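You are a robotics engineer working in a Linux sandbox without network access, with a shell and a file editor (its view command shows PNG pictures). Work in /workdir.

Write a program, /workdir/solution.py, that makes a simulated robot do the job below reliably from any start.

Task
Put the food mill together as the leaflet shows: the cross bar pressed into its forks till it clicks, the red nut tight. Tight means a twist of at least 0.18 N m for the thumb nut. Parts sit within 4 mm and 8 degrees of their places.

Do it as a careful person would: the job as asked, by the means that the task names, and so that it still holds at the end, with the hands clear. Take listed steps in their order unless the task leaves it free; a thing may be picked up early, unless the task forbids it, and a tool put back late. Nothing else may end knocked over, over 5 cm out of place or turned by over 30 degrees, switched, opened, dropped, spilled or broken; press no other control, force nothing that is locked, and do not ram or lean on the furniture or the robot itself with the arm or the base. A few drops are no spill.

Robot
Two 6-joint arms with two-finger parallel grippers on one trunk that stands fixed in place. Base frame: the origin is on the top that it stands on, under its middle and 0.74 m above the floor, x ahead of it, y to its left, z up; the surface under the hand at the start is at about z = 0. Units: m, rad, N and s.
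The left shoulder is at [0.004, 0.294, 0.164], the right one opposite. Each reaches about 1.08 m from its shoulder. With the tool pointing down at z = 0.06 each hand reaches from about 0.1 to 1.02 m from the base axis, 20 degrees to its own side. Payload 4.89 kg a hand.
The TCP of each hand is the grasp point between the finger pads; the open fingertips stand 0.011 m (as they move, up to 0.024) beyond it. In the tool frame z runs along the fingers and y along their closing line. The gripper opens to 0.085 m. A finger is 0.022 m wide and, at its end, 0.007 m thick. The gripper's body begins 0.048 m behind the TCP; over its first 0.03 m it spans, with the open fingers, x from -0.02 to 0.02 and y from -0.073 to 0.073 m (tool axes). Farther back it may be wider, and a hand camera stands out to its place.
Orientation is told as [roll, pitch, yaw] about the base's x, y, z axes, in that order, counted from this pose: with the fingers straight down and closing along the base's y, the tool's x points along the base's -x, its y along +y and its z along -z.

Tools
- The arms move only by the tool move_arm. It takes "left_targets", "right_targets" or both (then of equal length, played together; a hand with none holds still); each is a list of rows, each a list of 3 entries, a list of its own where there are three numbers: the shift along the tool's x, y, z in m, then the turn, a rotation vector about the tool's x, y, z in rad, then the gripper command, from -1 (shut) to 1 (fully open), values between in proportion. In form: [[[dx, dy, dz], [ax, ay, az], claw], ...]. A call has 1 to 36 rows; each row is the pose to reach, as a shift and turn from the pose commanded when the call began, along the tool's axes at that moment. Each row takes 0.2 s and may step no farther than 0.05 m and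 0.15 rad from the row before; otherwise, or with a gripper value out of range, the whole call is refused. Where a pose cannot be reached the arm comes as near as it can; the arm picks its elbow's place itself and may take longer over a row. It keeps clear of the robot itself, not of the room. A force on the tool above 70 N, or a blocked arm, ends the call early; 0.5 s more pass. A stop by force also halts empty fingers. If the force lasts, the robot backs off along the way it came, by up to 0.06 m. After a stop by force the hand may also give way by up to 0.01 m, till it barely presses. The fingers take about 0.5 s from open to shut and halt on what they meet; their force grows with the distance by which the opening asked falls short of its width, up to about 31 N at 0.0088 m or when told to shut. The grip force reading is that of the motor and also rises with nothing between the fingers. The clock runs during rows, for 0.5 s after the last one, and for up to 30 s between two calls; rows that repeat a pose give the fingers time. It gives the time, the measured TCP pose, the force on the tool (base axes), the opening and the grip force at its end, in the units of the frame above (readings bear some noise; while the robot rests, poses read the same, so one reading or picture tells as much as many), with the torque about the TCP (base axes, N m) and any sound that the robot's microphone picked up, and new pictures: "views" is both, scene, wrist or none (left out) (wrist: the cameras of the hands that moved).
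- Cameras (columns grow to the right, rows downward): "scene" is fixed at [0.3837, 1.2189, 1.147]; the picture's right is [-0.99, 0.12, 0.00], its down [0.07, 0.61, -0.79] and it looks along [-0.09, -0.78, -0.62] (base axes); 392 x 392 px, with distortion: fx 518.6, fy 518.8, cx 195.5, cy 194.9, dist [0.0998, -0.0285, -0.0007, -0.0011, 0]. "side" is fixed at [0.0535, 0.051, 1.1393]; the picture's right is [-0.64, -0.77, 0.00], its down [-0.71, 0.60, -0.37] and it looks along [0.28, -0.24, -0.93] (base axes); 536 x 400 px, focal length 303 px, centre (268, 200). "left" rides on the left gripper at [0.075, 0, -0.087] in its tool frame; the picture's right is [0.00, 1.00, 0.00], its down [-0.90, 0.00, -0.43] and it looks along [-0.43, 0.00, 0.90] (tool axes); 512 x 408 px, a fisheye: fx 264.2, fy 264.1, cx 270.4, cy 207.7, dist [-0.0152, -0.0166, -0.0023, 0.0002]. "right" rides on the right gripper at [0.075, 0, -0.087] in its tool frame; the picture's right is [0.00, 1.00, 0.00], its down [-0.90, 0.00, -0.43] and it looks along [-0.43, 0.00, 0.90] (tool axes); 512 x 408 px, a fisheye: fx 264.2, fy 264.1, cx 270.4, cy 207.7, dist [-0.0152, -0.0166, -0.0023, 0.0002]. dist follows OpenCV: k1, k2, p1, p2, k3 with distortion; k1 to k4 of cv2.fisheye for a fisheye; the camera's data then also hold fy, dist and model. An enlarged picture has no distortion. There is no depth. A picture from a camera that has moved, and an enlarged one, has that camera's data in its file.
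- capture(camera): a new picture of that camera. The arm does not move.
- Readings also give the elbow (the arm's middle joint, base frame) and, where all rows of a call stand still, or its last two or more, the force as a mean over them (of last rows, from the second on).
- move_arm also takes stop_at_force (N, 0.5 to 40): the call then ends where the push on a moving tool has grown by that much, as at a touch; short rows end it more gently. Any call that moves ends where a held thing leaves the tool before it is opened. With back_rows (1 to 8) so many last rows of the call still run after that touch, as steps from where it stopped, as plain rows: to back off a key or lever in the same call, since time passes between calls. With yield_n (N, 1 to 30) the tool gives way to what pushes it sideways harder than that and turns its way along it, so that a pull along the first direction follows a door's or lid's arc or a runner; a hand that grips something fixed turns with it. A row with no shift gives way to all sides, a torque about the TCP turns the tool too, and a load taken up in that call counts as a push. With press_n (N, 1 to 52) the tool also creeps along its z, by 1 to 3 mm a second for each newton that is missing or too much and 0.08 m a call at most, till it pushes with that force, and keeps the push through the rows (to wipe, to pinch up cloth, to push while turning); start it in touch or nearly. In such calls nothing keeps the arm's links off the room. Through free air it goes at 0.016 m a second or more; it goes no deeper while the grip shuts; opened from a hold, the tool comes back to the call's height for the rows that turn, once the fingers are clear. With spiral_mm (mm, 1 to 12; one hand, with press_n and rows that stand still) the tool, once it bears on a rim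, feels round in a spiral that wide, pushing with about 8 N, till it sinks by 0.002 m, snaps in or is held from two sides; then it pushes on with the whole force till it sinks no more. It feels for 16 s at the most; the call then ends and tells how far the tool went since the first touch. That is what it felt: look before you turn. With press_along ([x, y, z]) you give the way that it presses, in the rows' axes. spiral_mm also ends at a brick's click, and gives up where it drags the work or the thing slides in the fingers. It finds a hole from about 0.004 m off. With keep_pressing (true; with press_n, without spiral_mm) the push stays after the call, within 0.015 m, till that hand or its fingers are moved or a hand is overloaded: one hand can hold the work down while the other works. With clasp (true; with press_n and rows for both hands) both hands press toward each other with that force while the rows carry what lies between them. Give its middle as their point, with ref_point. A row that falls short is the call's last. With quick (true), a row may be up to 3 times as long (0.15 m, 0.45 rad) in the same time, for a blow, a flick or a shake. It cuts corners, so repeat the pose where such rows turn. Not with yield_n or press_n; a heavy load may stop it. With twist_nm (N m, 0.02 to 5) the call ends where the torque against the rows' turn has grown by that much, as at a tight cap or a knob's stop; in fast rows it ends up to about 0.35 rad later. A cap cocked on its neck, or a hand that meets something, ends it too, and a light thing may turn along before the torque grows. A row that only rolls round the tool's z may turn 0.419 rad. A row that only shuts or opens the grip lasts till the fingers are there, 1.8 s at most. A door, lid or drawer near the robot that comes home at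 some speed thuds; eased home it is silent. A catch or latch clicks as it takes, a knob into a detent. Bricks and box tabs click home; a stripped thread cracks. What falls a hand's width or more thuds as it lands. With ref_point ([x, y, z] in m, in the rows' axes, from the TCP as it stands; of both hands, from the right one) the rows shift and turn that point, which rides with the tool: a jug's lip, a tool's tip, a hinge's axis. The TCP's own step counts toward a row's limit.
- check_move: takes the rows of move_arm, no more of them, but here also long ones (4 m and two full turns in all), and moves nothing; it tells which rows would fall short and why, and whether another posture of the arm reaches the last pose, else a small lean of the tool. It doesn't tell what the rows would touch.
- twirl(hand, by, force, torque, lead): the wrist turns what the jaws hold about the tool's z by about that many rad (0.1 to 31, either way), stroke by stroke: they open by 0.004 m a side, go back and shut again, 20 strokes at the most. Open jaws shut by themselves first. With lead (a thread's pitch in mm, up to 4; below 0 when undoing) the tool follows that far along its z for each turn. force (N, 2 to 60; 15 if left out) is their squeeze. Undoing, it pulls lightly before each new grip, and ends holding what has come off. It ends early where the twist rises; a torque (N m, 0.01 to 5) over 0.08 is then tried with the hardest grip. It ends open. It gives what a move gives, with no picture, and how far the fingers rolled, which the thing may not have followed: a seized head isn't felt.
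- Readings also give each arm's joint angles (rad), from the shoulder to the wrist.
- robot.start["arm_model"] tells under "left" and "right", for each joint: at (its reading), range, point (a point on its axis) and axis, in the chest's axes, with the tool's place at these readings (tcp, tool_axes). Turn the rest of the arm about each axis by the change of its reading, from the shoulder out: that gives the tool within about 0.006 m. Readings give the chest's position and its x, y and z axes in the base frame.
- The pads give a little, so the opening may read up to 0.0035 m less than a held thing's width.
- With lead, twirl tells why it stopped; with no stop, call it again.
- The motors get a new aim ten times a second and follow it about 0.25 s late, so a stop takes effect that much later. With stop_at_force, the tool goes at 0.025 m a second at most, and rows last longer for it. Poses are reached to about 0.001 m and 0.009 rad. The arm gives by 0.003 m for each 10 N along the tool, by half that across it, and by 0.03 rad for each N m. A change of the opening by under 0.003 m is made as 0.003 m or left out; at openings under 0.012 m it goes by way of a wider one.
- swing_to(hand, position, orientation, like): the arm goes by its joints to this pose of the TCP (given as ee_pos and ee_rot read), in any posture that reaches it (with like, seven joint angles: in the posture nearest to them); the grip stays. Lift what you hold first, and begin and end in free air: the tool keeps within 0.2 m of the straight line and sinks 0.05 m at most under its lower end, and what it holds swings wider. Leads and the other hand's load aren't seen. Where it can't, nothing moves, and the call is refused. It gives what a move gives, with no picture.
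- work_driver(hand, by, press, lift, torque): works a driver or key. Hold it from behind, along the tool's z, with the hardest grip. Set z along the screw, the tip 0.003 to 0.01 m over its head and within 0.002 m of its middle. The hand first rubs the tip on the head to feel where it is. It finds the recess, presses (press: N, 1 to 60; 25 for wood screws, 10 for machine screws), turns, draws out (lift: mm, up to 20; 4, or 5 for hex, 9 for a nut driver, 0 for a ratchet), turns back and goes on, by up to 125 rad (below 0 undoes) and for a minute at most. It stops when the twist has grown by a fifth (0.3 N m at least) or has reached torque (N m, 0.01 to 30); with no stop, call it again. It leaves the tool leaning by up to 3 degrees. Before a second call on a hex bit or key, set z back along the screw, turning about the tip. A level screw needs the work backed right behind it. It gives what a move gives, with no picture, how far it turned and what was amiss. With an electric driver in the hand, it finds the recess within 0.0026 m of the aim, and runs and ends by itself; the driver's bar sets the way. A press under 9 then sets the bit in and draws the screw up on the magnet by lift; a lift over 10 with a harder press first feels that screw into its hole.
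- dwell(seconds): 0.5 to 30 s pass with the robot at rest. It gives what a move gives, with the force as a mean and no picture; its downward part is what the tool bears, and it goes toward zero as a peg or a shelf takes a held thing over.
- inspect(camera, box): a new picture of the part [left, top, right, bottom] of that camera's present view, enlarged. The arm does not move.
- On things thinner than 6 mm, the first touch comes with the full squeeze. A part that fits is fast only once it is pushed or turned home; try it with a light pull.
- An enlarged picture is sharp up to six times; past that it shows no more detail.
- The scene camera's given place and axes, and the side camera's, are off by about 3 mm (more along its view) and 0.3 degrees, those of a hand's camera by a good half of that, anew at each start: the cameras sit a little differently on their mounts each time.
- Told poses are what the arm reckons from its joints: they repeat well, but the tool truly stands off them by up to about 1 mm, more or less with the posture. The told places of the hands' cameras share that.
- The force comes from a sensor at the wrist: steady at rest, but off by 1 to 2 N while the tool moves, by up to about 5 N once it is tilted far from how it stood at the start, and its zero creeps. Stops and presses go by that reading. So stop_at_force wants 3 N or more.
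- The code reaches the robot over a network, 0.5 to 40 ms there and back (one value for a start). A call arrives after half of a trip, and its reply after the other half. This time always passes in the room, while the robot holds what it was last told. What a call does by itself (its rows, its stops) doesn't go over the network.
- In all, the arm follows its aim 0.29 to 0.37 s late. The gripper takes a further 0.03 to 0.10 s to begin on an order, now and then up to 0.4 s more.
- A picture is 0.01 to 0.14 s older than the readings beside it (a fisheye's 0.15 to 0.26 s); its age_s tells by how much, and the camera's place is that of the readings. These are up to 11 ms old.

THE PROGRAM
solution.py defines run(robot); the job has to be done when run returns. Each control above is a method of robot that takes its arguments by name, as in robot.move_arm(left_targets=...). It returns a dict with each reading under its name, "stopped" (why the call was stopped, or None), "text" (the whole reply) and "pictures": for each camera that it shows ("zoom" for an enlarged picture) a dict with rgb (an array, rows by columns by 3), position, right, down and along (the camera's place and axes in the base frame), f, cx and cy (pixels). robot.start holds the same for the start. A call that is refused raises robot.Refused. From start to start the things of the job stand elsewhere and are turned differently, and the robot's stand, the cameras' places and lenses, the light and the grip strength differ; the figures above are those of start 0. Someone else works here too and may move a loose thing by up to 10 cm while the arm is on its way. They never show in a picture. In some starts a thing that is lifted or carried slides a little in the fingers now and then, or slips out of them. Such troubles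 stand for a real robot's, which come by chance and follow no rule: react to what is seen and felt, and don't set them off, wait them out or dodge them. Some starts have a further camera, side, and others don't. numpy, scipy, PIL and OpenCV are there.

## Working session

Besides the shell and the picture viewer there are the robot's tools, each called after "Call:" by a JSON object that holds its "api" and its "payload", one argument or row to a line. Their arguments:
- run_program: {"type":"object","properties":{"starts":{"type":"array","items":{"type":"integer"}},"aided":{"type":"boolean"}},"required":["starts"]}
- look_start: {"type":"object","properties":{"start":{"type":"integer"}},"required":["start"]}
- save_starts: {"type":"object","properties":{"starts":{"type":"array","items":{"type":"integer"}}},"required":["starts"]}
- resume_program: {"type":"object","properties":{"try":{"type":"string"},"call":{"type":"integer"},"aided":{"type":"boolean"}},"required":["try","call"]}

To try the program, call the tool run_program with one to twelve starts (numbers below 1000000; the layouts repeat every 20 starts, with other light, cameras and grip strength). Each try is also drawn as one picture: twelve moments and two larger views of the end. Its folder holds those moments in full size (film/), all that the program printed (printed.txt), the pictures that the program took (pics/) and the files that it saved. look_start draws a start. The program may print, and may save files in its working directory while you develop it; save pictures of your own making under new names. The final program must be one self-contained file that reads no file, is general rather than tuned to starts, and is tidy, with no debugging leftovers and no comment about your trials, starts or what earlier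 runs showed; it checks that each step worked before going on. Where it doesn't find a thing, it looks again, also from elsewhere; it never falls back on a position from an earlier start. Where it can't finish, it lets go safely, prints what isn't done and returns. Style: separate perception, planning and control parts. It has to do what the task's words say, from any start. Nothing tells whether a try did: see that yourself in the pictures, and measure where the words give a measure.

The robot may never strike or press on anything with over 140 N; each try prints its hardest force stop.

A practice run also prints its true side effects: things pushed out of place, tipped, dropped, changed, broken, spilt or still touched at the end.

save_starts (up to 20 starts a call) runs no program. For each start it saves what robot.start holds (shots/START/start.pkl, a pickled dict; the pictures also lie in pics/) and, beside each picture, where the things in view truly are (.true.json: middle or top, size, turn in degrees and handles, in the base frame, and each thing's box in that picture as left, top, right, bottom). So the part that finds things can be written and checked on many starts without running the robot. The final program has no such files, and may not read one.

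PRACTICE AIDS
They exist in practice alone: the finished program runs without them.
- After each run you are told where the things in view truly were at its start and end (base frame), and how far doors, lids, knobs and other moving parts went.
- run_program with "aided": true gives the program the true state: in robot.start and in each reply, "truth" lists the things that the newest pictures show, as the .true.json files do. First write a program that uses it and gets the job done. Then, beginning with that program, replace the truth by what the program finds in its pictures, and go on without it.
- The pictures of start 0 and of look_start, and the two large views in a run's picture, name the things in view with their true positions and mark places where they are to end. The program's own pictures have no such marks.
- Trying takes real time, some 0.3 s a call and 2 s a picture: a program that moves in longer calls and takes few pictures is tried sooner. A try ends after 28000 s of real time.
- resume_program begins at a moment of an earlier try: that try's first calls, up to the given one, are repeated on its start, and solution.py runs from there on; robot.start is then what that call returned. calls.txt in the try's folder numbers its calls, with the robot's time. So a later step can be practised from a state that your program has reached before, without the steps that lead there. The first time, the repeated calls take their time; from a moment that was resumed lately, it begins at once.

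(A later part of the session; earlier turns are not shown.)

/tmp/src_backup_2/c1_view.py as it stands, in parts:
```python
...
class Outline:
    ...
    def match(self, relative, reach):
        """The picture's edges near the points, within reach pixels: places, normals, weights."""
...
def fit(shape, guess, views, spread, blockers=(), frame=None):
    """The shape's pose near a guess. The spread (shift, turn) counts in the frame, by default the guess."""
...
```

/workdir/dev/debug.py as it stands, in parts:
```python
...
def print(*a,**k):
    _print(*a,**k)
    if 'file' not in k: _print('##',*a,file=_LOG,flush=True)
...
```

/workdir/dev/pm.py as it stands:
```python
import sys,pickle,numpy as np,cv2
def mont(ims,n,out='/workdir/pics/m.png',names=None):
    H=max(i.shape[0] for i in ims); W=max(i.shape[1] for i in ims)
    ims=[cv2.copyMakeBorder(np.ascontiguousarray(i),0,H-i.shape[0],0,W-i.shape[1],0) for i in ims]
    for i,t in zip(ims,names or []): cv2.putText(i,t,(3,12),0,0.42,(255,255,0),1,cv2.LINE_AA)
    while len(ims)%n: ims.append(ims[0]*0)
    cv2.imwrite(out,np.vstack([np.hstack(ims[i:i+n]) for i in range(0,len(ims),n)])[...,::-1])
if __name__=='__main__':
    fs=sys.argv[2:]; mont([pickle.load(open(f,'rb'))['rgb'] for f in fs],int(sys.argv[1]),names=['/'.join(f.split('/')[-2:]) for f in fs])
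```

View /workdir/pics/m.png

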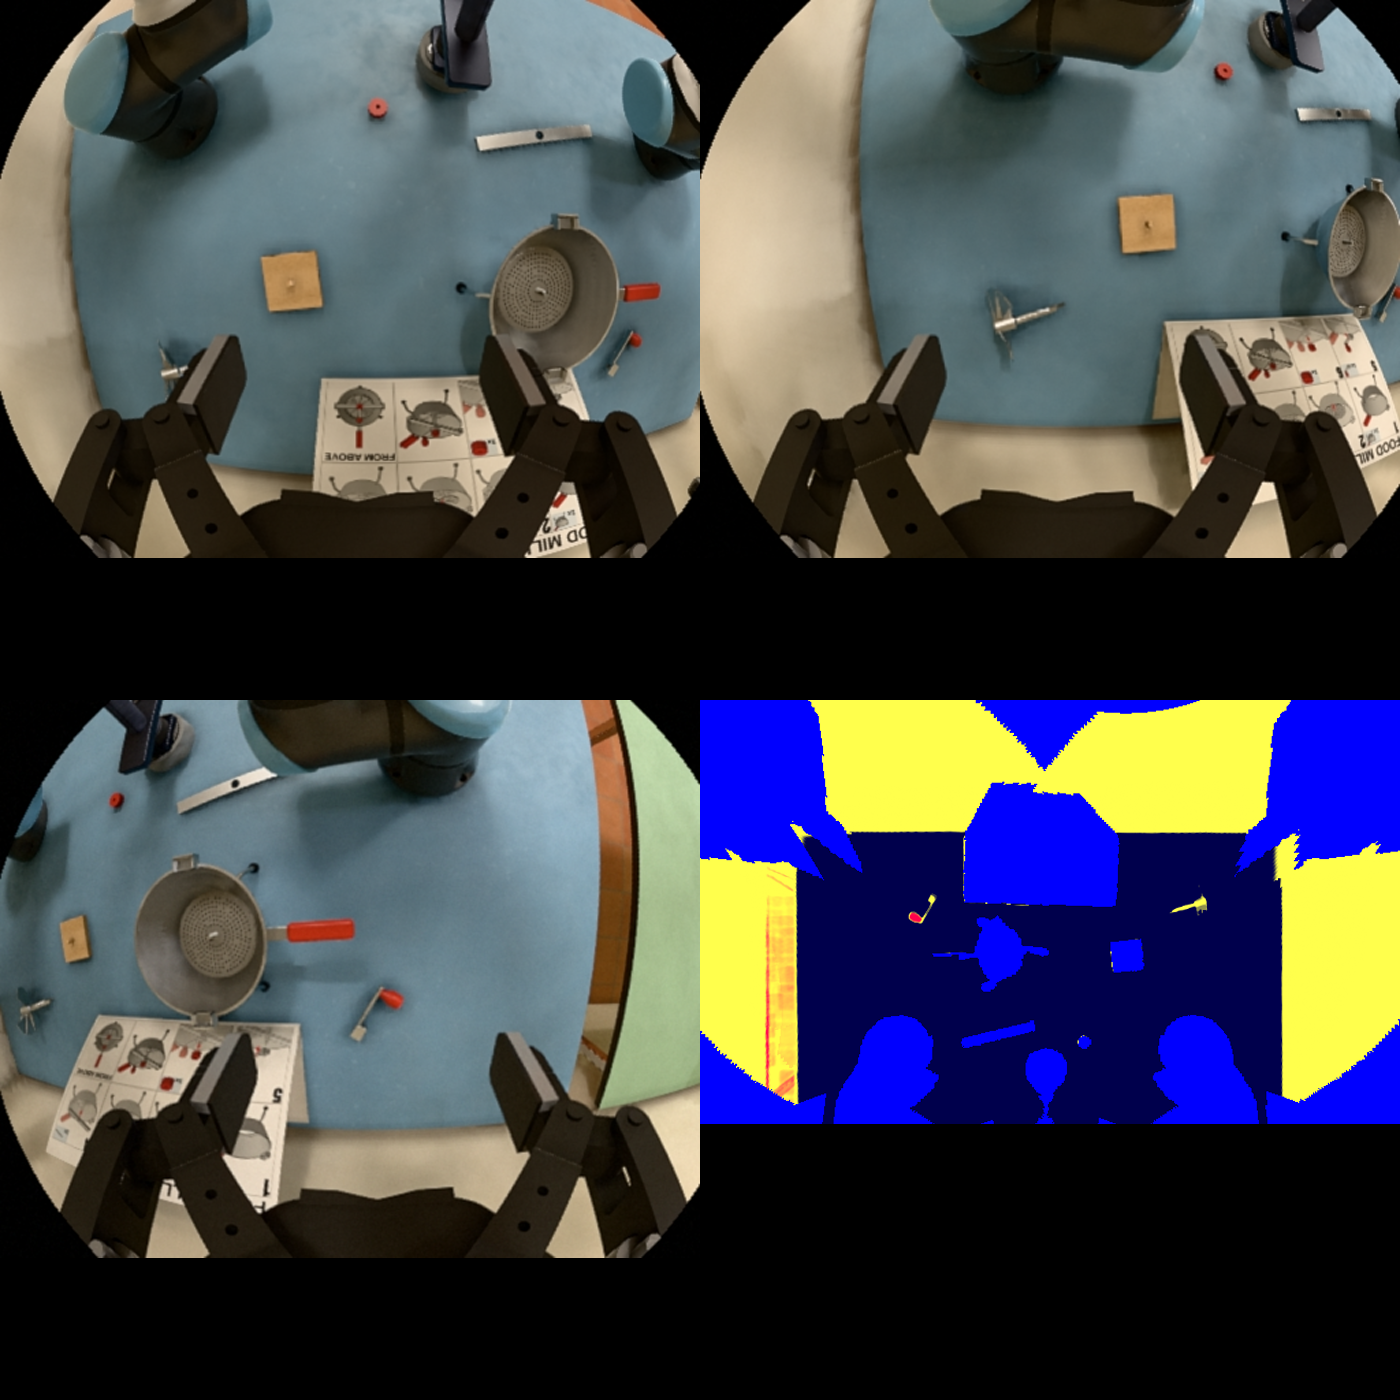

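```bash
cd /workdir; export OMP_NUM_THREADS=1; python - <<'E'
exec(open('/workdir/dev/lib.py').read())
S=collections.defaultdict(list)
for d in sorted(glob.glob('runs/029_*')+glob.glob('runs/030_*')):
    L=open(d+'/log.txt').read().split('\n'); name=None
    for i,l in enumerate(L):
        if l.startswith('> '): name=l.split()[2] if l.startswith('> grasp') else None
        m=re.match(r'  fit(\d+) (\w+) v\[(\d+), (\d+)\] sup ([\d.]+)',l)
        if m and m[2]==name and not re.match(r'  fit\d+ %s v\[%s, %s\]'%(name,m[3],m[4]),L[i+1]): S[name].append(float(m[5]))
for n,v in S.items(): print(n,len(v),np.sort(v)[:22])
E
grep -e " paddle v\[[0-9]*, [0-9]*\] " runs/033_start66/log.txt | sed -e 's/  */ /g' | cut -c1-100 | head -12;  grep -n -e "plan bar" -e "^##" runs/030_start63/log.txt | head -20
```

```text
disc 39 [0.04 0.88 0.89 0.89 0.89 0.89 0.89 0.9  0.9  0.9  0.91 0.91 0.91 0.91 0.92 0.92 0.92 0.93 0.93 0.93 0.93 0.93]
paddle 36 [0.19 0.31 0.81 0.82 0.82 0.83 0.84 0.85 0.85 0.85 0.86 0.86 0.86 0.86 0.86 0.86 0.86 0.87 0.87 0.87 0.87 0.87]
bar 52 [0.17 0.55 0.88 0.88 0.89 0.92 0.93 0.93 0.94 0.95 0.96 0.96 0.97 0.97 0.97 0.97 0.97 0.97 0.97 0.98 0.98 0.98]
crank 38 [0.03 0.24 0.26 0.81 0.82 0.84 0.84 0.85 0.85 0.86 0.86 0.87 0.87 0.87 0.87 0.87 0.88 0.88 0.88 0.88 0.89 0.89]
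nut 42 [0.87 0.94 0.94 0.94 0.94 0.95 0.95 0.96 0.96 0.96 0.96 0.96 0.96 0.96 0.97 0.97 0.97 0.97 0.97 0.97 0.97 0.97]
 fit109 paddle v[11, 12] sup 0.17 p=[593.2 721.5 -0.1] r=[-0. -0. 0.1] | d p=[-2.8 -5.2 -0.1] r=[-0.
 fit110 paddle v[11, 12] sup 0.19 p=[597.1 728.9 1.5] r=[-18.5 -9.8 1.9] | d p=[1.9 1.7 0.6] r=[ 2.3
 fit217 paddle v[24, 25] sup 0.14 p=[592.9 725.2 -0.2] r=[ 0. -0. 0.2] | d p=[-2.8 -1.4 -0.2] r=[ 0.
 fit218 paddle v[24, 25] sup 0.22 p=[591.6 723.7 -4.2] r=[-13. -12.2 1.2] | d p=[-5.2 -0.6 -5.6] r=[
 fit325 paddle v[37, 38] sup 0.19 p=[590.2 720.7 -0.1] r=[ 0. -0. 1.8] | d p=[-1.3 -3.6 -0.1] r=[ 0.
 fit326 paddle v[37, 38] sup 0.28 p=[579.7 729. 3.5] r=[-24.5 -11.7 11.6] | d p=[-10.5 4.4 5.2] r=[-
 fit433 paddle v[50, 51] sup 0.17 p=[593.9 719.2 -0.1] r=[-0. -0. 0.2] | d p=[-1.3 -8.9 -0.1] r=[-0.
 fit434 paddle v[50, 51] sup 0.34 p=[588.5 718.2 4. ] r=[-10.5 -13.7 -2.3] | d p=[-7.9 -8.9 -4.8] r=
 fit535 paddle v[63, 64] sup 0.11 p=[600.9 721.3 0.1] r=[-0. 0. 2.2] | d p=[ 1. -5.6 0.1] r=[-0. 0. 
 fit536 paddle v[63, 64] sup 0.25 p=[598. 721.2 5.9] r=[-9.8 -9.5 2.3] | d p=[-1.4 -6.3 1.4] r=[12.2
 fit637 paddle v[76, 77] sup 0.13 p=[597.3 732.6 0.1] r=[-0. 0. 0.2] | d p=[ 5.1 -0.7 0.1] r=[-0. 0.
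 fit638 paddle v[76, 77] sup 0.25 p=[594.5 731.9 1.4] r=[-23.9 -1.1 0.4] | d p=[ 2.3 -1.3 -0.4] r=[-
86:## Done: find the parts.
118:## Done: fit the disc.
154:## Done: fit the paddle.
157:  plan bar left fit rest [ 0.  -0.1] tilt 12 grip [-33.3   0.   28.1] 0.9s
170:## Trying again: something slipped out of the left hand.
195:  plan bar right fit rest [-0.8 -0.1] tilt 12 grip [-33.3   0.   28.1] 1.2s
212:## Trying again: something slipped out of the right hand.
238:  plan bar right fit rest [-0.8 -0.1] tilt 0 grip [-30.    0.   26.4] 0.5s
255:## Trying again: something slipped out of the right hand.
281:  plan bar left fit rest [ 0.  -0.1] tilt 0 grip [30.   0.  26.4] 0.3s
298:## Trying again: the bar needs another grip.
301:  plan bar left hand over rest [ 0.  -0.1] tilt 0 grip [ 56.9 -18.2   5. ] 0.4s
349:  plan bar right fit rest [ 0.  -0.1] tilt 0 grip [ 0.   0.  26.4] 0.1s
376:## Done: fit the bar.
395:## Trying again: the bar isn't down in its forks.
434:  plan bar right fit rest [ 0.  -0.1] tilt 0 grip [30.   0.  26.4] 0.5s
459:## The bar doesn't catch this way up; turning it over.
462:  plan bar right hand over rest [ 0.  -0.1] tilt -0 grip [-60.    0.  -16.4] 0.5s
512:  plan bar left fit rest [ 0.  -0.1] tilt 0 grip [ 0.   0.  26.4] 0.1s
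540:## Done: fit the bar.
```

```bash
cd /workdir; wc -l src/*.py; cat src/c2_find.py
```

```text
  239 src/a_geometry.py
   40 src/b1_hand.py
  127 src/b2_parts.py
  224 src/c1_view.py
  155 src/c2_find.py
  182 src/c3_scene.py
   67 src/d1_kinematics.py
  166 src/d2_room.py
  295 src/d3_plans.py
  109 src/e_control.py
  444 src/f_job.py
 2048 total


CELL, GRID_START, GRID_SIZE = 0.003, np.array([-0.15, -1.0]), (400, 660)
BARE, METAL, RED, WOOD, FILLED = range(5)


def ramp(values, low, high):
    return np.clip((values - low) / (high - low), 0, 1)


class ColourView:
    """What each pixel of a wide view shows (bare table, metal, red, wood), and which pixels count."""

    def __init__(self, view):
        self.view, self.eye = view, view.eye
        logs = np.log(cv2.GaussianBlur(view.rgb.astype(np.float32), (0, 0), 0.7) + 6)
        pixels = np.stack(np.meshgrid(*(np.arange(0.5, n, 2) for n in view.rgb.shape[1::-1])), -1)
        self.size, pixels = pixels.shape[:2], pixels.reshape(-1, 2)
        flat = (pixels - view.middle) / view.focal
        bent, angles = np.linalg.norm(flat, axis=1) + 1e-9, np.linspace(0, 1.4, 100)
        angle = np.interp(bent, view.bent(angles), angles)
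        rays = np.c_[flat * (np.sin(angle) / bent)[:, None], np.cos(angle)] @ view.camera()[:3, :3].T
        self.ground = self.eye + rays * (self.eye[2] / np.maximum(-rays[:, 2], 0.05))[:, None]
        self.open = view.holds(pixels) & (rays[:, 2] < -0.3)
        self.open[self.open] = ~view.robot_hides(self.ground[self.open], 0.002)
        hues = np.dstack([logs[..., 0] - logs[..., 1], logs[..., 0] - logs[..., 2]])
        samples = hues[::2, ::2].reshape(-1, 2)[self.open]
        hues -= np.median(samples[samples[:, 1] < np.percentile(samples[:, 1], 10) + 0.15], 0)
        filled, red = ramp(hues[..., 1], 0.17, 0.33), ramp(hues[..., 0], 0.65, 0.95)
        wood = ramp(hues[..., 1], 0.8, 1.1) * (1 - red)
        self.colours = np.dstack([1 - filled, filled * (1 - red), red, wood]).astype(np.float32)

    def cover(self, things, margin):
        self.open[self.open] &= ~hidden(self.eye, self.ground[self.open], things, -margin)

    def at(self, points):
        """The colours at points in space, and how much this view counts there."""
        pixels = self.view.project(points)
        shown = sample(self.open.reshape(self.size).astype(np.float32), pixels / 2 - 0.25) > 0.99
        offset = points - self.eye
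        return sample(self.colours, pixels), shown * offset[..., 2] ** 2 / (offset ** 2).sum(-1) ** 2


def patch(xs, ys, z, step=0.008):
    return corners(*(np.linspace(a, b, int((b - a) / step) + 1 + (b > a)) for a, b in (xs, ys)), [z])


def fan(radii, degrees, z):
    """Points on opposite sectors."""
    return np.array([(s * r * np.cos(a), s * r * np.sin(a), z) for r in radii for a in rad(degrees) for s in (1, -1)])


def border(half_x, half_y, step, centre=(0, 0, 0)):
    sides = [patch((x, x), (-half_y, half_y), 0, step) for x in (-half_x, half_x)]
    return np.vstack(sides + [patch((-half_x, half_x), (y, y), 0, step) for y in (-half_y, half_y)]) + centre


# For each thing: the turns to try, and the colours that groups of its points must show. The first group leads.
PATTERNS = {
    "bowl": (range(0, 360, 3), [(RED, patch((-0.004, 0.004), (0.127, 0.19), 0.11)), (METAL, ring(0.094, 0.11, 24)),
                                (METAL, ring(0.057, 0.045, 16)), (BARE, ring(0.125, 0.11, 24)),
                                (BARE, border(0.02, 0.05, 0.02, (0, 0.165, 0.11)))]),
    "leaflet": (range(0, 360, 4), [(FILLED, patch((-0.2, 0.2), (-0.088, -0.05), 0, 0.04)),
                                   (FILLED, patch((-0.2, 0.2), (0, 0), 0.2, 0.04)),
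                                   (BARE, patch((-0.2, 0.2), (-0.107, -0.107), 0, 0.03)),
                                   (BARE, corners((-0.222, 0.222), (-0.09, -0.07), [0]))]),
    "stand": (range(0, 90, 6), [(WOOD, patch((-0.034, 0.034), (-0.034, 0.034), 0.015, 0.02)),
                                (BARE, border(0.05, 0.05, 0.02))]),
    "crank": (range(0, 360, 5), [(RED, ring(0.005, 0.03, 6, KNOB[:2])), (METAL, ring(0.008, 0.015, 8)),
                                 (METAL, patch((-0.002, 0.002), (0.016, 0.05), 0)),
                                 (BARE, border(0.02, 0.057, 0.015, (0, 0.036, 0)))]),
    "bar": (range(0, 180, 2), [(METAL, patch((-0.097, 0.097), (-0.004, 0.004), 0.015, 0.012)),
                               (BARE, corners(np.linspace(-0.1, 0.1, 9), (-0.018, 0.018), [0])),
                               (BARE, corners((-0.112, 0.112), (-0.004, 0.004), [0.015]))]),
    "disc": ([0], [(METAL, lathe([(0.02, 0), (0.04, 0)], 16)), (METAL, ring(0.055, 0)), (BARE, ring(0.068, 0))]),
    "paddle": (range(0, 180, 6), [(METAL, fan((0.025, 0.037, 0.048), np.arange(12, 110, 12), 0.015)),
                                  (BARE, fan((0.035, 0.05), (137, 150, 163), 0.015)), (BARE, ring(0.066, 0.015))]),
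    "nut": ([0], [(RED, ring(0.007, 0.015, 10)), (BARE, ring(0.021, 0.015, 16))]),
}


def patterns_of(name):
    """(rest, turns, groups) for each way of lying that has a look of its own."""
    yield np.eye(4), *PATTERNS[name]
    if name == "paddle":
        degrees, groups = PATTERNS[name]
        yield rise(STAND_HEIGHT), degrees, [(METAL, groups[0][1] + STAND_HEIGHT * Z)]
    for rest in (rest for rest in RESTS[name][1:] if lean_of(rest) < 3):
        core, body = thinned(apply(rest, SHAPES[name].spokes((0.3, 0.5, 0.7, 0.9))), 0.008), apply(rest, SHAPES[name].cloud)
        core = core[np.argsort(SHAPES[name].gap(apply(inverse(rest), core)))]
        core[:, 2] = (core[:, 2] / 0.015).round() * 0.015
        around = patch((-0.13, 0.13), (-0.13, 0.13), 0, 0.005)
        gaps = np.linalg.norm(around[:, None, :2] - body[:, :2], axis=2).min(1)
        yield rest, range(0, 360, 6), [(FILLED, np.roll(core, len(core) // 2, 0)), (BARE, around[abs(gaps - 0.012) < 0.002])]


class Overview:
    """Wide views laid over each other on level grids, to find things by their colours."""

    def __init__(self, views):
        self.views, self.layers = views, {}
        self.cells = np.moveaxis(np.indices(GRID_SIZE), 0, -1) * CELL + GRID_START

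    def cover(self, things):
        for view in self.views:
            view.cover(things, 0.003)
        self.layers = {}

    def layer(self, z):
        """The share of each colour in each cell at that height, times whether it was seen; and that."""
        if z not in self.layers:
            seen = [view.at(np.dstack([self.cells, np.full(GRID_SIZE, z)])) for view in self.views]
            colours, weights = np.array([c for c, _ in seen]), np.array([w for _, w in seen], np.float32)
            weights /= weights.sum(0) + 1e-9
            mean = (colours * weights[..., None]).sum(0)
            bare = (colours[..., BARE] * ramp(weights, 0.05, 0.15)).max(0)
            known = weights.sum(0)
            self.layers[z] = np.dstack([bare, mean[..., 1:], known - bare, known]).astype(np.float32)
        return self.layers[z]

    def table(self):
        """The corners of the table top."""
        bare = cv2.morphologyEx((self.layer(0)[..., BARE] > 0.5).astype(np.uint8), cv2.MORPH_OPEN, np.ones((7, 7)))
        top = max(cv2.findContours(bare, cv2.RETR_EXTERNAL, cv2.CHAIN_APPROX_SIMPLE)[0], key=cv2.contourArea)
        return cv2.boxPoints(cv2.minAreaRect(top))[:, ::-1] * CELL + GRID_START

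    def scores(self, groups, places, rotation):
        score = np.ones(len(places))
        for colour, points in groups:
            alive = score > 0.15
            if alive.any():
                at = ((places[alive, None] + (points @ rotation.T)[:, :2] - GRID_START) / CELL)[..., ::-1]
                found = np.hstack([sample(self.layer(z), at[:, points[:, 2] == z]) for z in set(points[:, 2])])
                found = found[..., [colour, -1]].mean(1)
                score[alive] *= (found[:, 0] + 0.05) / (found[:, 1] + 0.1) * (found[:, 1] + 0.05) ** 0.15
        return score

    def candidates(self, degrees, groups, allowed, count=3):
        """The likeliest places of a pattern, each with its score; allowed(places) says where it may lie."""
        colour, points = groups[0]
        anchor = points[len(points) // 2]
        lead = self.cells[self.layer(anchor[2])[..., colour] > 0.4]
        lead = lead[allowed(lead)]
        lead = lead[::1 + len(lead) // 4000]
        rows = [np.zeros((0, 4))]
        for yaw in rad(degrees) if len(lead) else ():
            rotation = turn(Z, yaw)[:3, :3]
            places = lead - (rotation @ anchor)[:2]
            rows.append(np.c_[places, np.full(len(places), yaw), self.scores(groups, places, rotation)])
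        rows, found = np.vstack(rows), []
        while len(found) < count and len(rows) and rows[:, 3].max() > 0.15:
            x, y, yaw, score = rows[rows[:, 3].argmax()]
            found.append((score, pose((x, y, 0), yaw * Z)))
            rows = rows[np.hypot(rows[:, 0] - x, rows[:, 1] - y) > 0.03]
        return found
```

```bash
cd /workdir; cat src/c3_scene.py; cat src/b2_parts.py
```

```text
SEEN_CLEARLY, SEEN_WELL, SEEN = 0.8, 0.55, 0.4
PATTERN_FLOORS = collections.defaultdict(lambda: 0.36, bowl=0.15, stand=0.15)
LYING_FLAT, LYING_LOOSE = (0.003, 0.003, 0.001, 0.004, 0.004, 0.06), (0.005, 0.005, 0.008, 0.1, 0.1, 0.12)
AS_GRIPPED, SLID = (0.001, 0.001, 0.0002, 0.005, 0.02, 0.02), (0.004, 0.001, 0.004, 0.02, 0.1, 0.03)
SLID_FAR = (0.004, 0.001, 0.006, 0.02, 0.15, 0.3)


def likelier(expected, other):
    """The expected fit, unless the pictures clearly favour the other."""
    return other if other.support > expected.support + 0.08 else expected


class Scene:
    """Where the things are. Those that sit in the bowl move with it."""

    def __init__(self):
        self.things, self.fitted = {}, []
        self.edges, self.walls = None, np.zeros((0, 4))

    def shapes(self, *left_out):
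        return [(SHAPES[name], T) for name, T in self.things.items() if name not in left_out]

    def put(self, name, T):
        if name == "bowl" and name in self.things:
            change = T @ inverse(self.things[name])
            self.things |= {part: change @ self.things[part] for part in self.fitted}
        self.things[name] = T

    def turn_over(self, name):
        """A part that looks the same from both sides has proved to be upside down."""
        self.fitted.remove(name)
        self.things[name] = self.things[name] @ RESTS[name][-1]

    def top_of(self, name):
        return self.things[name] @ rise(SHAPES[name].points[:, 2].max())

    def seat_of(self, name):
        """Where a part belongs: the disc and the bar go by the bowl, the others by the part under them."""
        return upright(self.things["bowl"] if name in ("disc", "bar") else self.top_of(HOSTS[name]), PARTS[name].seat)

    def play_of(self, name):
        """How far a fitted part may lie off where it was last seen."""
        lean = 0.005 if name == "disc" else 0.012 if "bar" in self.fitted else 0.025
        return 0.001, 0.001, 0.0004, lean, lean, 0.001 if name == "disc" else 0.1

    def is_seated(self, name, height):
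        T = inverse(self.things["bowl"]) @ self.things[name]
        in_line = name != "bar" or abs(T[0, 0]) > np.cos(rad(3.5))
        return in_line and np.hypot(*T[:2, 3]) < 0.006 and -0.01 < T[2, 3] - height < 0.0055 and lean_of(T) < rad(10)

    def is_by_bowl(self, T):
        return np.linalg.norm((T - self.things["bowl"])[:2, 3]) < 0.2 and T[2, 3] > 0.03

    def map_table(self, overview):
        """Find the table's edges as planes; each is taken for a wall unless the floor shows beyond it."""
        starts = overview.table()
        ends = np.roll(starts, -1, 0)
        inward = unit((ends - starts)[:, ::-1] * (1, -1))
        inward *= np.sign(((starts.mean(0) - starts) * inward).sum(1))[:, None]
        self.edges, walls = np.c_[inward, np.zeros(4), -(inward * starts).sum(1)], []
        for a, b, plane in zip(starts, ends, self.edges):
            beyond = np.linspace(a, b, 40) - 0.04 * plane[:2]
            found = sample(overview.layer(0), (beyond[:, ::-1] - GRID_START[::-1]) / CELL).mean(0)
            if found[RED] + found[WOOD] < 0.5 * found[-1] and plane[0] < 0.7:
                walls.append(plane)
        self.walls = np.reshape(walls, (-1, 4))

    def lying(self, name, guess, views):
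        """The pose of a loose thing near a guess: at rest on the table, unless the pictures say otherwise."""
        blockers, (place, rest) = self.shapes(name), nearest_rest(name, guess)
        flat = fit(SHAPES[name], place @ rest, views, LYING_FLAT, blockers, place)
        if name == "bowl" or (flat.support > SEEN_CLEARLY and name != "paddle"):
            return flat
        return likelier(flat, fit(SHAPES[name], guess, views, LYING_LOOSE, blockers, guess @ inverse(rest)))

    def find(self, name, overview, near=None):
        """Look for a thing on the table, or only within reach of a place. Tells whether it was found."""
        def allowed(places):
            on_table = (places @ self.edges[:, :2].T + self.edges[:, 3] > 0.008).all(1)
            on_table &= np.linalg.norm(np.c_[places[:, 0], abs(places[:, 1])] - SHOULDER[:2], axis=1) > 0.085
            return on_table & (near is None or np.linalg.norm(places - near[:2, 3], axis=1) < 0.3)

        best, most, views = None, 0, [colours.view for colours in overview.views]
        for rest, degrees, groups in patterns_of(name):
            for score, place in overview.candidates(degrees, groups, allowed):
                found = Fit(place, score) if name == "leaflet" else self.lying(name, place @ rest, views)
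                merit = score * found.support ** 3
                if found.support > SEEN and score * found.support > PATTERN_FLOORS[name] and merit > most:
                    best, most = found, merit
            if best and best.support > SEEN_CLEARLY:
                break
        if best:
            self.put(name, best.pose)
        return best is not None

    def find_all(self, names, views, near=None):
        """Look for these things in wide views; returns those that are still missing."""
        overview = Overview([ColourView(view) for view in views])
        if self.edges is None:
            self.map_table(overview)
        overview.cover(self.shapes(*names, *self.fitted * ("bowl" in names)))
        missing = []
        for name in (name for name in PATTERNS if name in names):
            if self.find(name, overview, near):
                overview.cover([(SHAPES[name], self.things[name])])
            else:
                missing.append(name)
        return missing

    def find_in_bowl(self, name, views):
        """Look for a part in the bowl or on it. Tells whether it was found."""
        guesses = [self.seat_of(name) @ turn(Z, yaw) for yaw in rad(range(0, 360, 15))]
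        best = max((fit(SHAPES[name], T, views, LYING_LOOSE, self.shapes(name)) for T in guesses), key=lambda f: f.support)
        if best.support > SEEN_WELL:
            self.things[name] = best.pose
            if self.is_seated(name, PARTS[name].seat):
                self.fitted.append(name)
        return best.support > SEEN_WELL

    def confirm(self, name, views):
        """Measure a loose thing anew where it was. Tells whether it is still there."""
        found = self.lying(name, self.things[name], views)
        if found.support > SEEN_WELL:
            self.put(name, found.pose)
        return found.support > SEEN_WELL

    def update(self, views):
        """Check every loose thing in wide views and look for those that are gone; returns the missing ones."""
        gone = [name for name in PATTERNS if name not in self.fitted
                and (name == "leaflet" or name not in self.things or not self.confirm(name, views))]
        return self.find_all(gone, views)

    def track(self, name, views):
        """Measure a loose thing anew; if it isn't where it was, look round there. Tells whether it was found."""
        if self.confirm(name, views):
            return True
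        if self.find_all([name], views[:1], self.things[name]):
            return False
        self.put(name, self.lying(name, self.things[name], views).pose)
        return True

    def strays(self, view, *left_out):
        """The loose things that should show well in this view but are no longer near it."""
        lost = []
        for name in [name for name in self.things if name not in (*left_out, *self.fitted, "leaflet")]:
            points = apply(self.things[name], SHAPES[name].cloud)
            shown = view.holds(view.project(points), 20) & ~view.robot_hides(points, 0.002)
            shown &= ~hidden(view.eye, points, self.shapes(name, *self.fitted))
            if shown.mean() > 0.7 and np.linalg.norm(points.mean(0) - view.eye) < 0.4:
                if self.lying(name, self.things[name], [view]).support < SEEN and not self.track(name, [view]):
                    lost.append(name)
        return lost

    def measure_bowl(self, views, extra=()):
        found = fit(SHAPES["bowl"], self.things["bowl"], views, (0.003, 0.003, 0.0005, 0.002, 0.002, 0.03),
                    self.shapes("bowl") + list(extra))
        if found.support > SEEN:
            self.put("bowl", found.pose)
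        return found.support > SEEN

    def measure_fitted(self, name, views, spreads, extra=()):
        """Measure a part in the bowl anew, the narrowest spread first. Tells whether the pictures bear it out."""
        blockers = self.shapes(name) + list(extra)
        found = functools.reduce(likelier, (fit(SHAPES[name], self.things[name], views, s, blockers) for s in spreads))
        if found.support > SEEN:
            self.things[name] = found.pose
        return found.support > SEEN


def grip_seen(name, views, grip):
    """The tool's pose in the frame of the part that it holds, or None where the part doesn't show."""
    def sunk(depth, spread):
        lower = rise(-depth) @ hand
        return fit(SHAPES[name], lower @ inverse(grip), views, spread, frame=lower @ rise(0.015))

    hand, spin = views[0].hand, np.r_[np.zeros(5), 0.12 * (name == "nut")]
    found = likelier(sunk(0, AS_GRIPPED + spin), sunk(0, SLID + spin))
    for depth in (0.012, 0.024, 0.036) if found.support < SEEN_WELL else ():
        found = likelier(found, sunk(depth, SLID_FAR))
    return inverse(found.pose) @ hand if found.support > SEEN else None


# The parts stand on their own z = 0, with their axis (or hole) on z.
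KNOB, STAND_HEIGHT = np.array([0, 0.069, 0.028]), 0.014


def bowl_shape():
    """The forks lie on x, the handle points along y."""
    profile = [(0.05, 0.041), (0.05, 0.0437), (0.066, 0.041), (0.0625, 0.044), (0.0947, 0.115), (0.0985, 0.115)]
    rings = [ring(r, z, 24) for r, z in profile]
    shell = [np.vstack([points[[k, k - 1]] for points in rings[layer]])
             for k in range(24) for layer in (slice(0, 4), slice(2, 6))]
    rims = [loop(ring(r, z, 48)) for r, z in ((0.05, 0.044), (0.0622, 0.0445), (0.0947, 0.115), (0.0985, 0.115))]
    cheek = np.vstack([corners((0.091, 0.104), (0.0134, 0.015), [0.128]),
                       corners((0.091, 0.104), (0.0104, 0.015), (0.116, 0.122))])
    end = np.vstack([corners((0.107, 0.109), (-0.015, 0.015), [0.128]),
                     corners((0.104, 0.109), (-0.015, 0.015), (0.116, 0.122))])
    forks = [p * (sx, sy, 1) for p, flips in ((cheek, (1, -1)), (end, (1,))) for sx in (1, -1) for sy in flips]
    handle = rounded(corners((-0.008, 0.008), (0.126, 0.1965), (0.099, 0.1045)), 0.0033)
    neck = corners((-0.008, 0.008), (0.09, 0.123), (0.1, 0.104))
    leg = np.vstack([ring(0.008, 0, 8, (0.11, 0)), ring(0.008, 0.012, 8, (0.11, 0)), ring(0.004, 0.075, 8, (0.082, 0))])
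    legs = [apply(turn(Z, rad(a)), leg) for a in (30, 150, 270)]
    beds = [corners((s * 0.091, s * 0.109), (-0.015, 0.015), (0.112, 0.116)) for s in (1, -1)]
    return Shape(forks + [handle], rims, shell + legs + beds + [neck])


def disc_shape():
    pin = lathe([(0.005, 0.003), (0.005, 0.023), (0.003, 0.027)])
    return Shape([pin], [loop(ring(0.061, 0.003, 48))], [lathe([(0.061, 0), (0.061, 0.003)], 24)])


def paddle_shape():
    a = rad(np.arange(0, 121, 20))
    rim = np.c_[0.056 * np.cos(a), 0.056 * np.sin(a), np.linspace(0.003, 0.025, 7)]
    root = rim * (0.17, 0.17, 1)
    line = np.vstack([root[0], rim, root[-1]])
    plates = [np.vstack([rim[k:k + 3], root[k:k + 3]]) for k in (0, 2, 4)]
    plates = [np.vstack([p - 0.0008 * Z, p - 0.003 * Z]) for p in plates]
    hub = lathe([(0.0104, 0), (0.0104, 0.029), (0.006, 0.032)])
    shaft = lathe([(0.0061, 0.03), (0.0061, 0.085)])
    square = np.vstack([corners((-0.004, 0.004), (-0.004, 0.004), (0.085, 0.096)),
                        corners((-0.0027, 0.0027), (-0.0027, 0.0027), [0.0994])])
    thread = lathe([(0.003, 0.0994), (0.003, 0.1103), (0.002, 0.112)])
    marks = [loop(line)[:-1] * (s, s, 1) for s in (1, -1)] + [loop(ring(0.002, 0.112))]
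    return Shape([hub, shaft, square, thread], marks, [p * (s, s, 1) for p in plates for s in (1, -1)])


def bar_shape():
    body = corners((-0.1035, 0.1035), (-0.01, 0.01), (0, 0.01))
    return Shape([body], [loop(ring(0.007, z)) for z in (0, 0.01)])


def crank_shape():
    """The arm points along y."""
    hub = corners((-0.011, 0.011), (-0.011, 0.011), (0, 0.0148))
    arm = corners((-0.0064, 0.0064), (0.011, 0.0785), (0, 0.0043))
    knob = lathe([(0.008, 0.015), (0.0117, 0.022), (0.0117, 0.031), (0.01, 0.038), (0.007, 0.04)], centre=KNOB[:2])
    neck = lathe([(0.006, 0.004), (0.006, 0.015)], 12, KNOB[:2])
    return Shape([knob, hub, arm], [loop(ring(0.0061, z, 4, phase=np.pi / 4)) for z in (0, 0.0148)], [neck])


def nut_shape():
    flutes = np.cos(np.arange(72) * np.pi / 3)[:, None]
    rim = ring(1, 0, 72) * (0.0129 + 0.0006 * flutes)
    marks = [loop(line + z * Z) for line in (rim, ring(0.0031, 0)) for z in (0, 0.016)]
    return Shape([], marks, [lathe([(0.0127, 0), (0.0127, 0.016)], 12)])


def stand_shape():
    pin = lathe([(0.005, STAND_HEIGHT), (0.005, 0.032)], 8)
    return Shape([corners((-0.04, 0.04), (-0.04, 0.04), (0, STAND_HEIGHT))], [], [pin])


def leaflet_shape():
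    return Shape([np.vstack([corners((-0.21, 0.21), (-0.0965, 0.0965), [0]), corners((-0.21, 0.21), [0], [0.265])])])


SHAPES = {"bowl": bowl_shape(), "disc": disc_shape(), "paddle": paddle_shape(), "bar": bar_shape(),
          "crank": crank_shape(), "nut": nut_shape(), "stand": stand_shape(), "leaflet": leaflet_shape()}

# How things lie on the table, the most upright first. A part that has fallen may have another side down.
OTHER_SIDES = {"paddle": [(0.86, -0.3, 0.42)], "bar": [Y, Z], "crank": [X, -X, (0, -0.33, 0.95)],
               "nut": [(0.97, 0.26, 0), Z]}
RESTS = {name: [np.eye(4)] + [shape.resting(down) for down in OTHER_SIDES.get(name, ())]
         for name, shape in SHAPES.items()}


def nearest_rest(name, T):
    """The place on the table, and the rest there, that come nearest to a thing's pose."""
    rest = max(RESTS[name], key=lambda R: R[2, :3] @ T[2, :3])
    return upright(T @ inverse(rest)), rest


@dataclass(frozen=True)
class Pinch:
    """A place on a part where the fingers can take it."""
    middle: tuple           # in the part's frame
    depth: float            # how far below the middle the pads may reach
    width: float
    yaws: tuple             # of the tool on the part, in degrees
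    cost: float = 0.0
    precise: bool = True    # firm enough to fit the part; else only to move it
    roll: float = 0.0       # about the part's x, for a part that lies on its side


@dataclass(frozen=True)
class Part:
    pinches: list
    symmetry: float         # it fits again after this turn, in degrees
    seat: float             # height of its underside when in place
    entry: float            # height of its underside before it meets anything
    slack: float = 0.003    # this far over its seat it finds the rest of the way by itself


ALL_ROUND = tuple(range(0, 360, 15))
ALONG_BAR = (0, -0.03, 0.03, -0.06, 0.06, -0.088, 0.088)
PARTS = {
    "disc": Part([Pinch((0, 0, 0.014), 0.008, 0.01, ALL_ROUND)], 15, 0.044, 0.145, 0.005),
    "paddle": Part([Pinch((0, 0, 0.064), 0.008, 0.012, ALL_ROUND)], 15, 0.047, 0.15, 0.005),
    "bar": Part([Pinch((x, 0, 0.005), 0.0025, 0.02, (0, 180), 12 * abs(x), abs(x) < 0.04) for x in ALONG_BAR]
                + [Pinch((x, 0, 0.005), 0.0075, 0.01, (0, 180), 12 * abs(x), False, rad(90)) for x in ALONG_BAR],
                180, 0.118, 0.164, 0.006),
    "crank": Part([Pinch((0, 0, 0.0075), 0.0045, 0.022, (90, 270)), Pinch((0, 0, 0.011), 0.004, 0.022, (0, 180), 0.3),
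                   Pinch((0, KNOB[1], 0.024), 0.008, 0.0234, ALL_ROUND, 0.5, False)], 90, 0.131, 0.164),
    "nut": Part([Pinch((0, 0, 0.008), 0.0045, 0.026, ALL_ROUND[1::2])], 15, 0.152, 0.164),
}
HOSTS = {"paddle": "disc", "bar": "paddle", "crank": "paddle", "nut": "paddle"}
```

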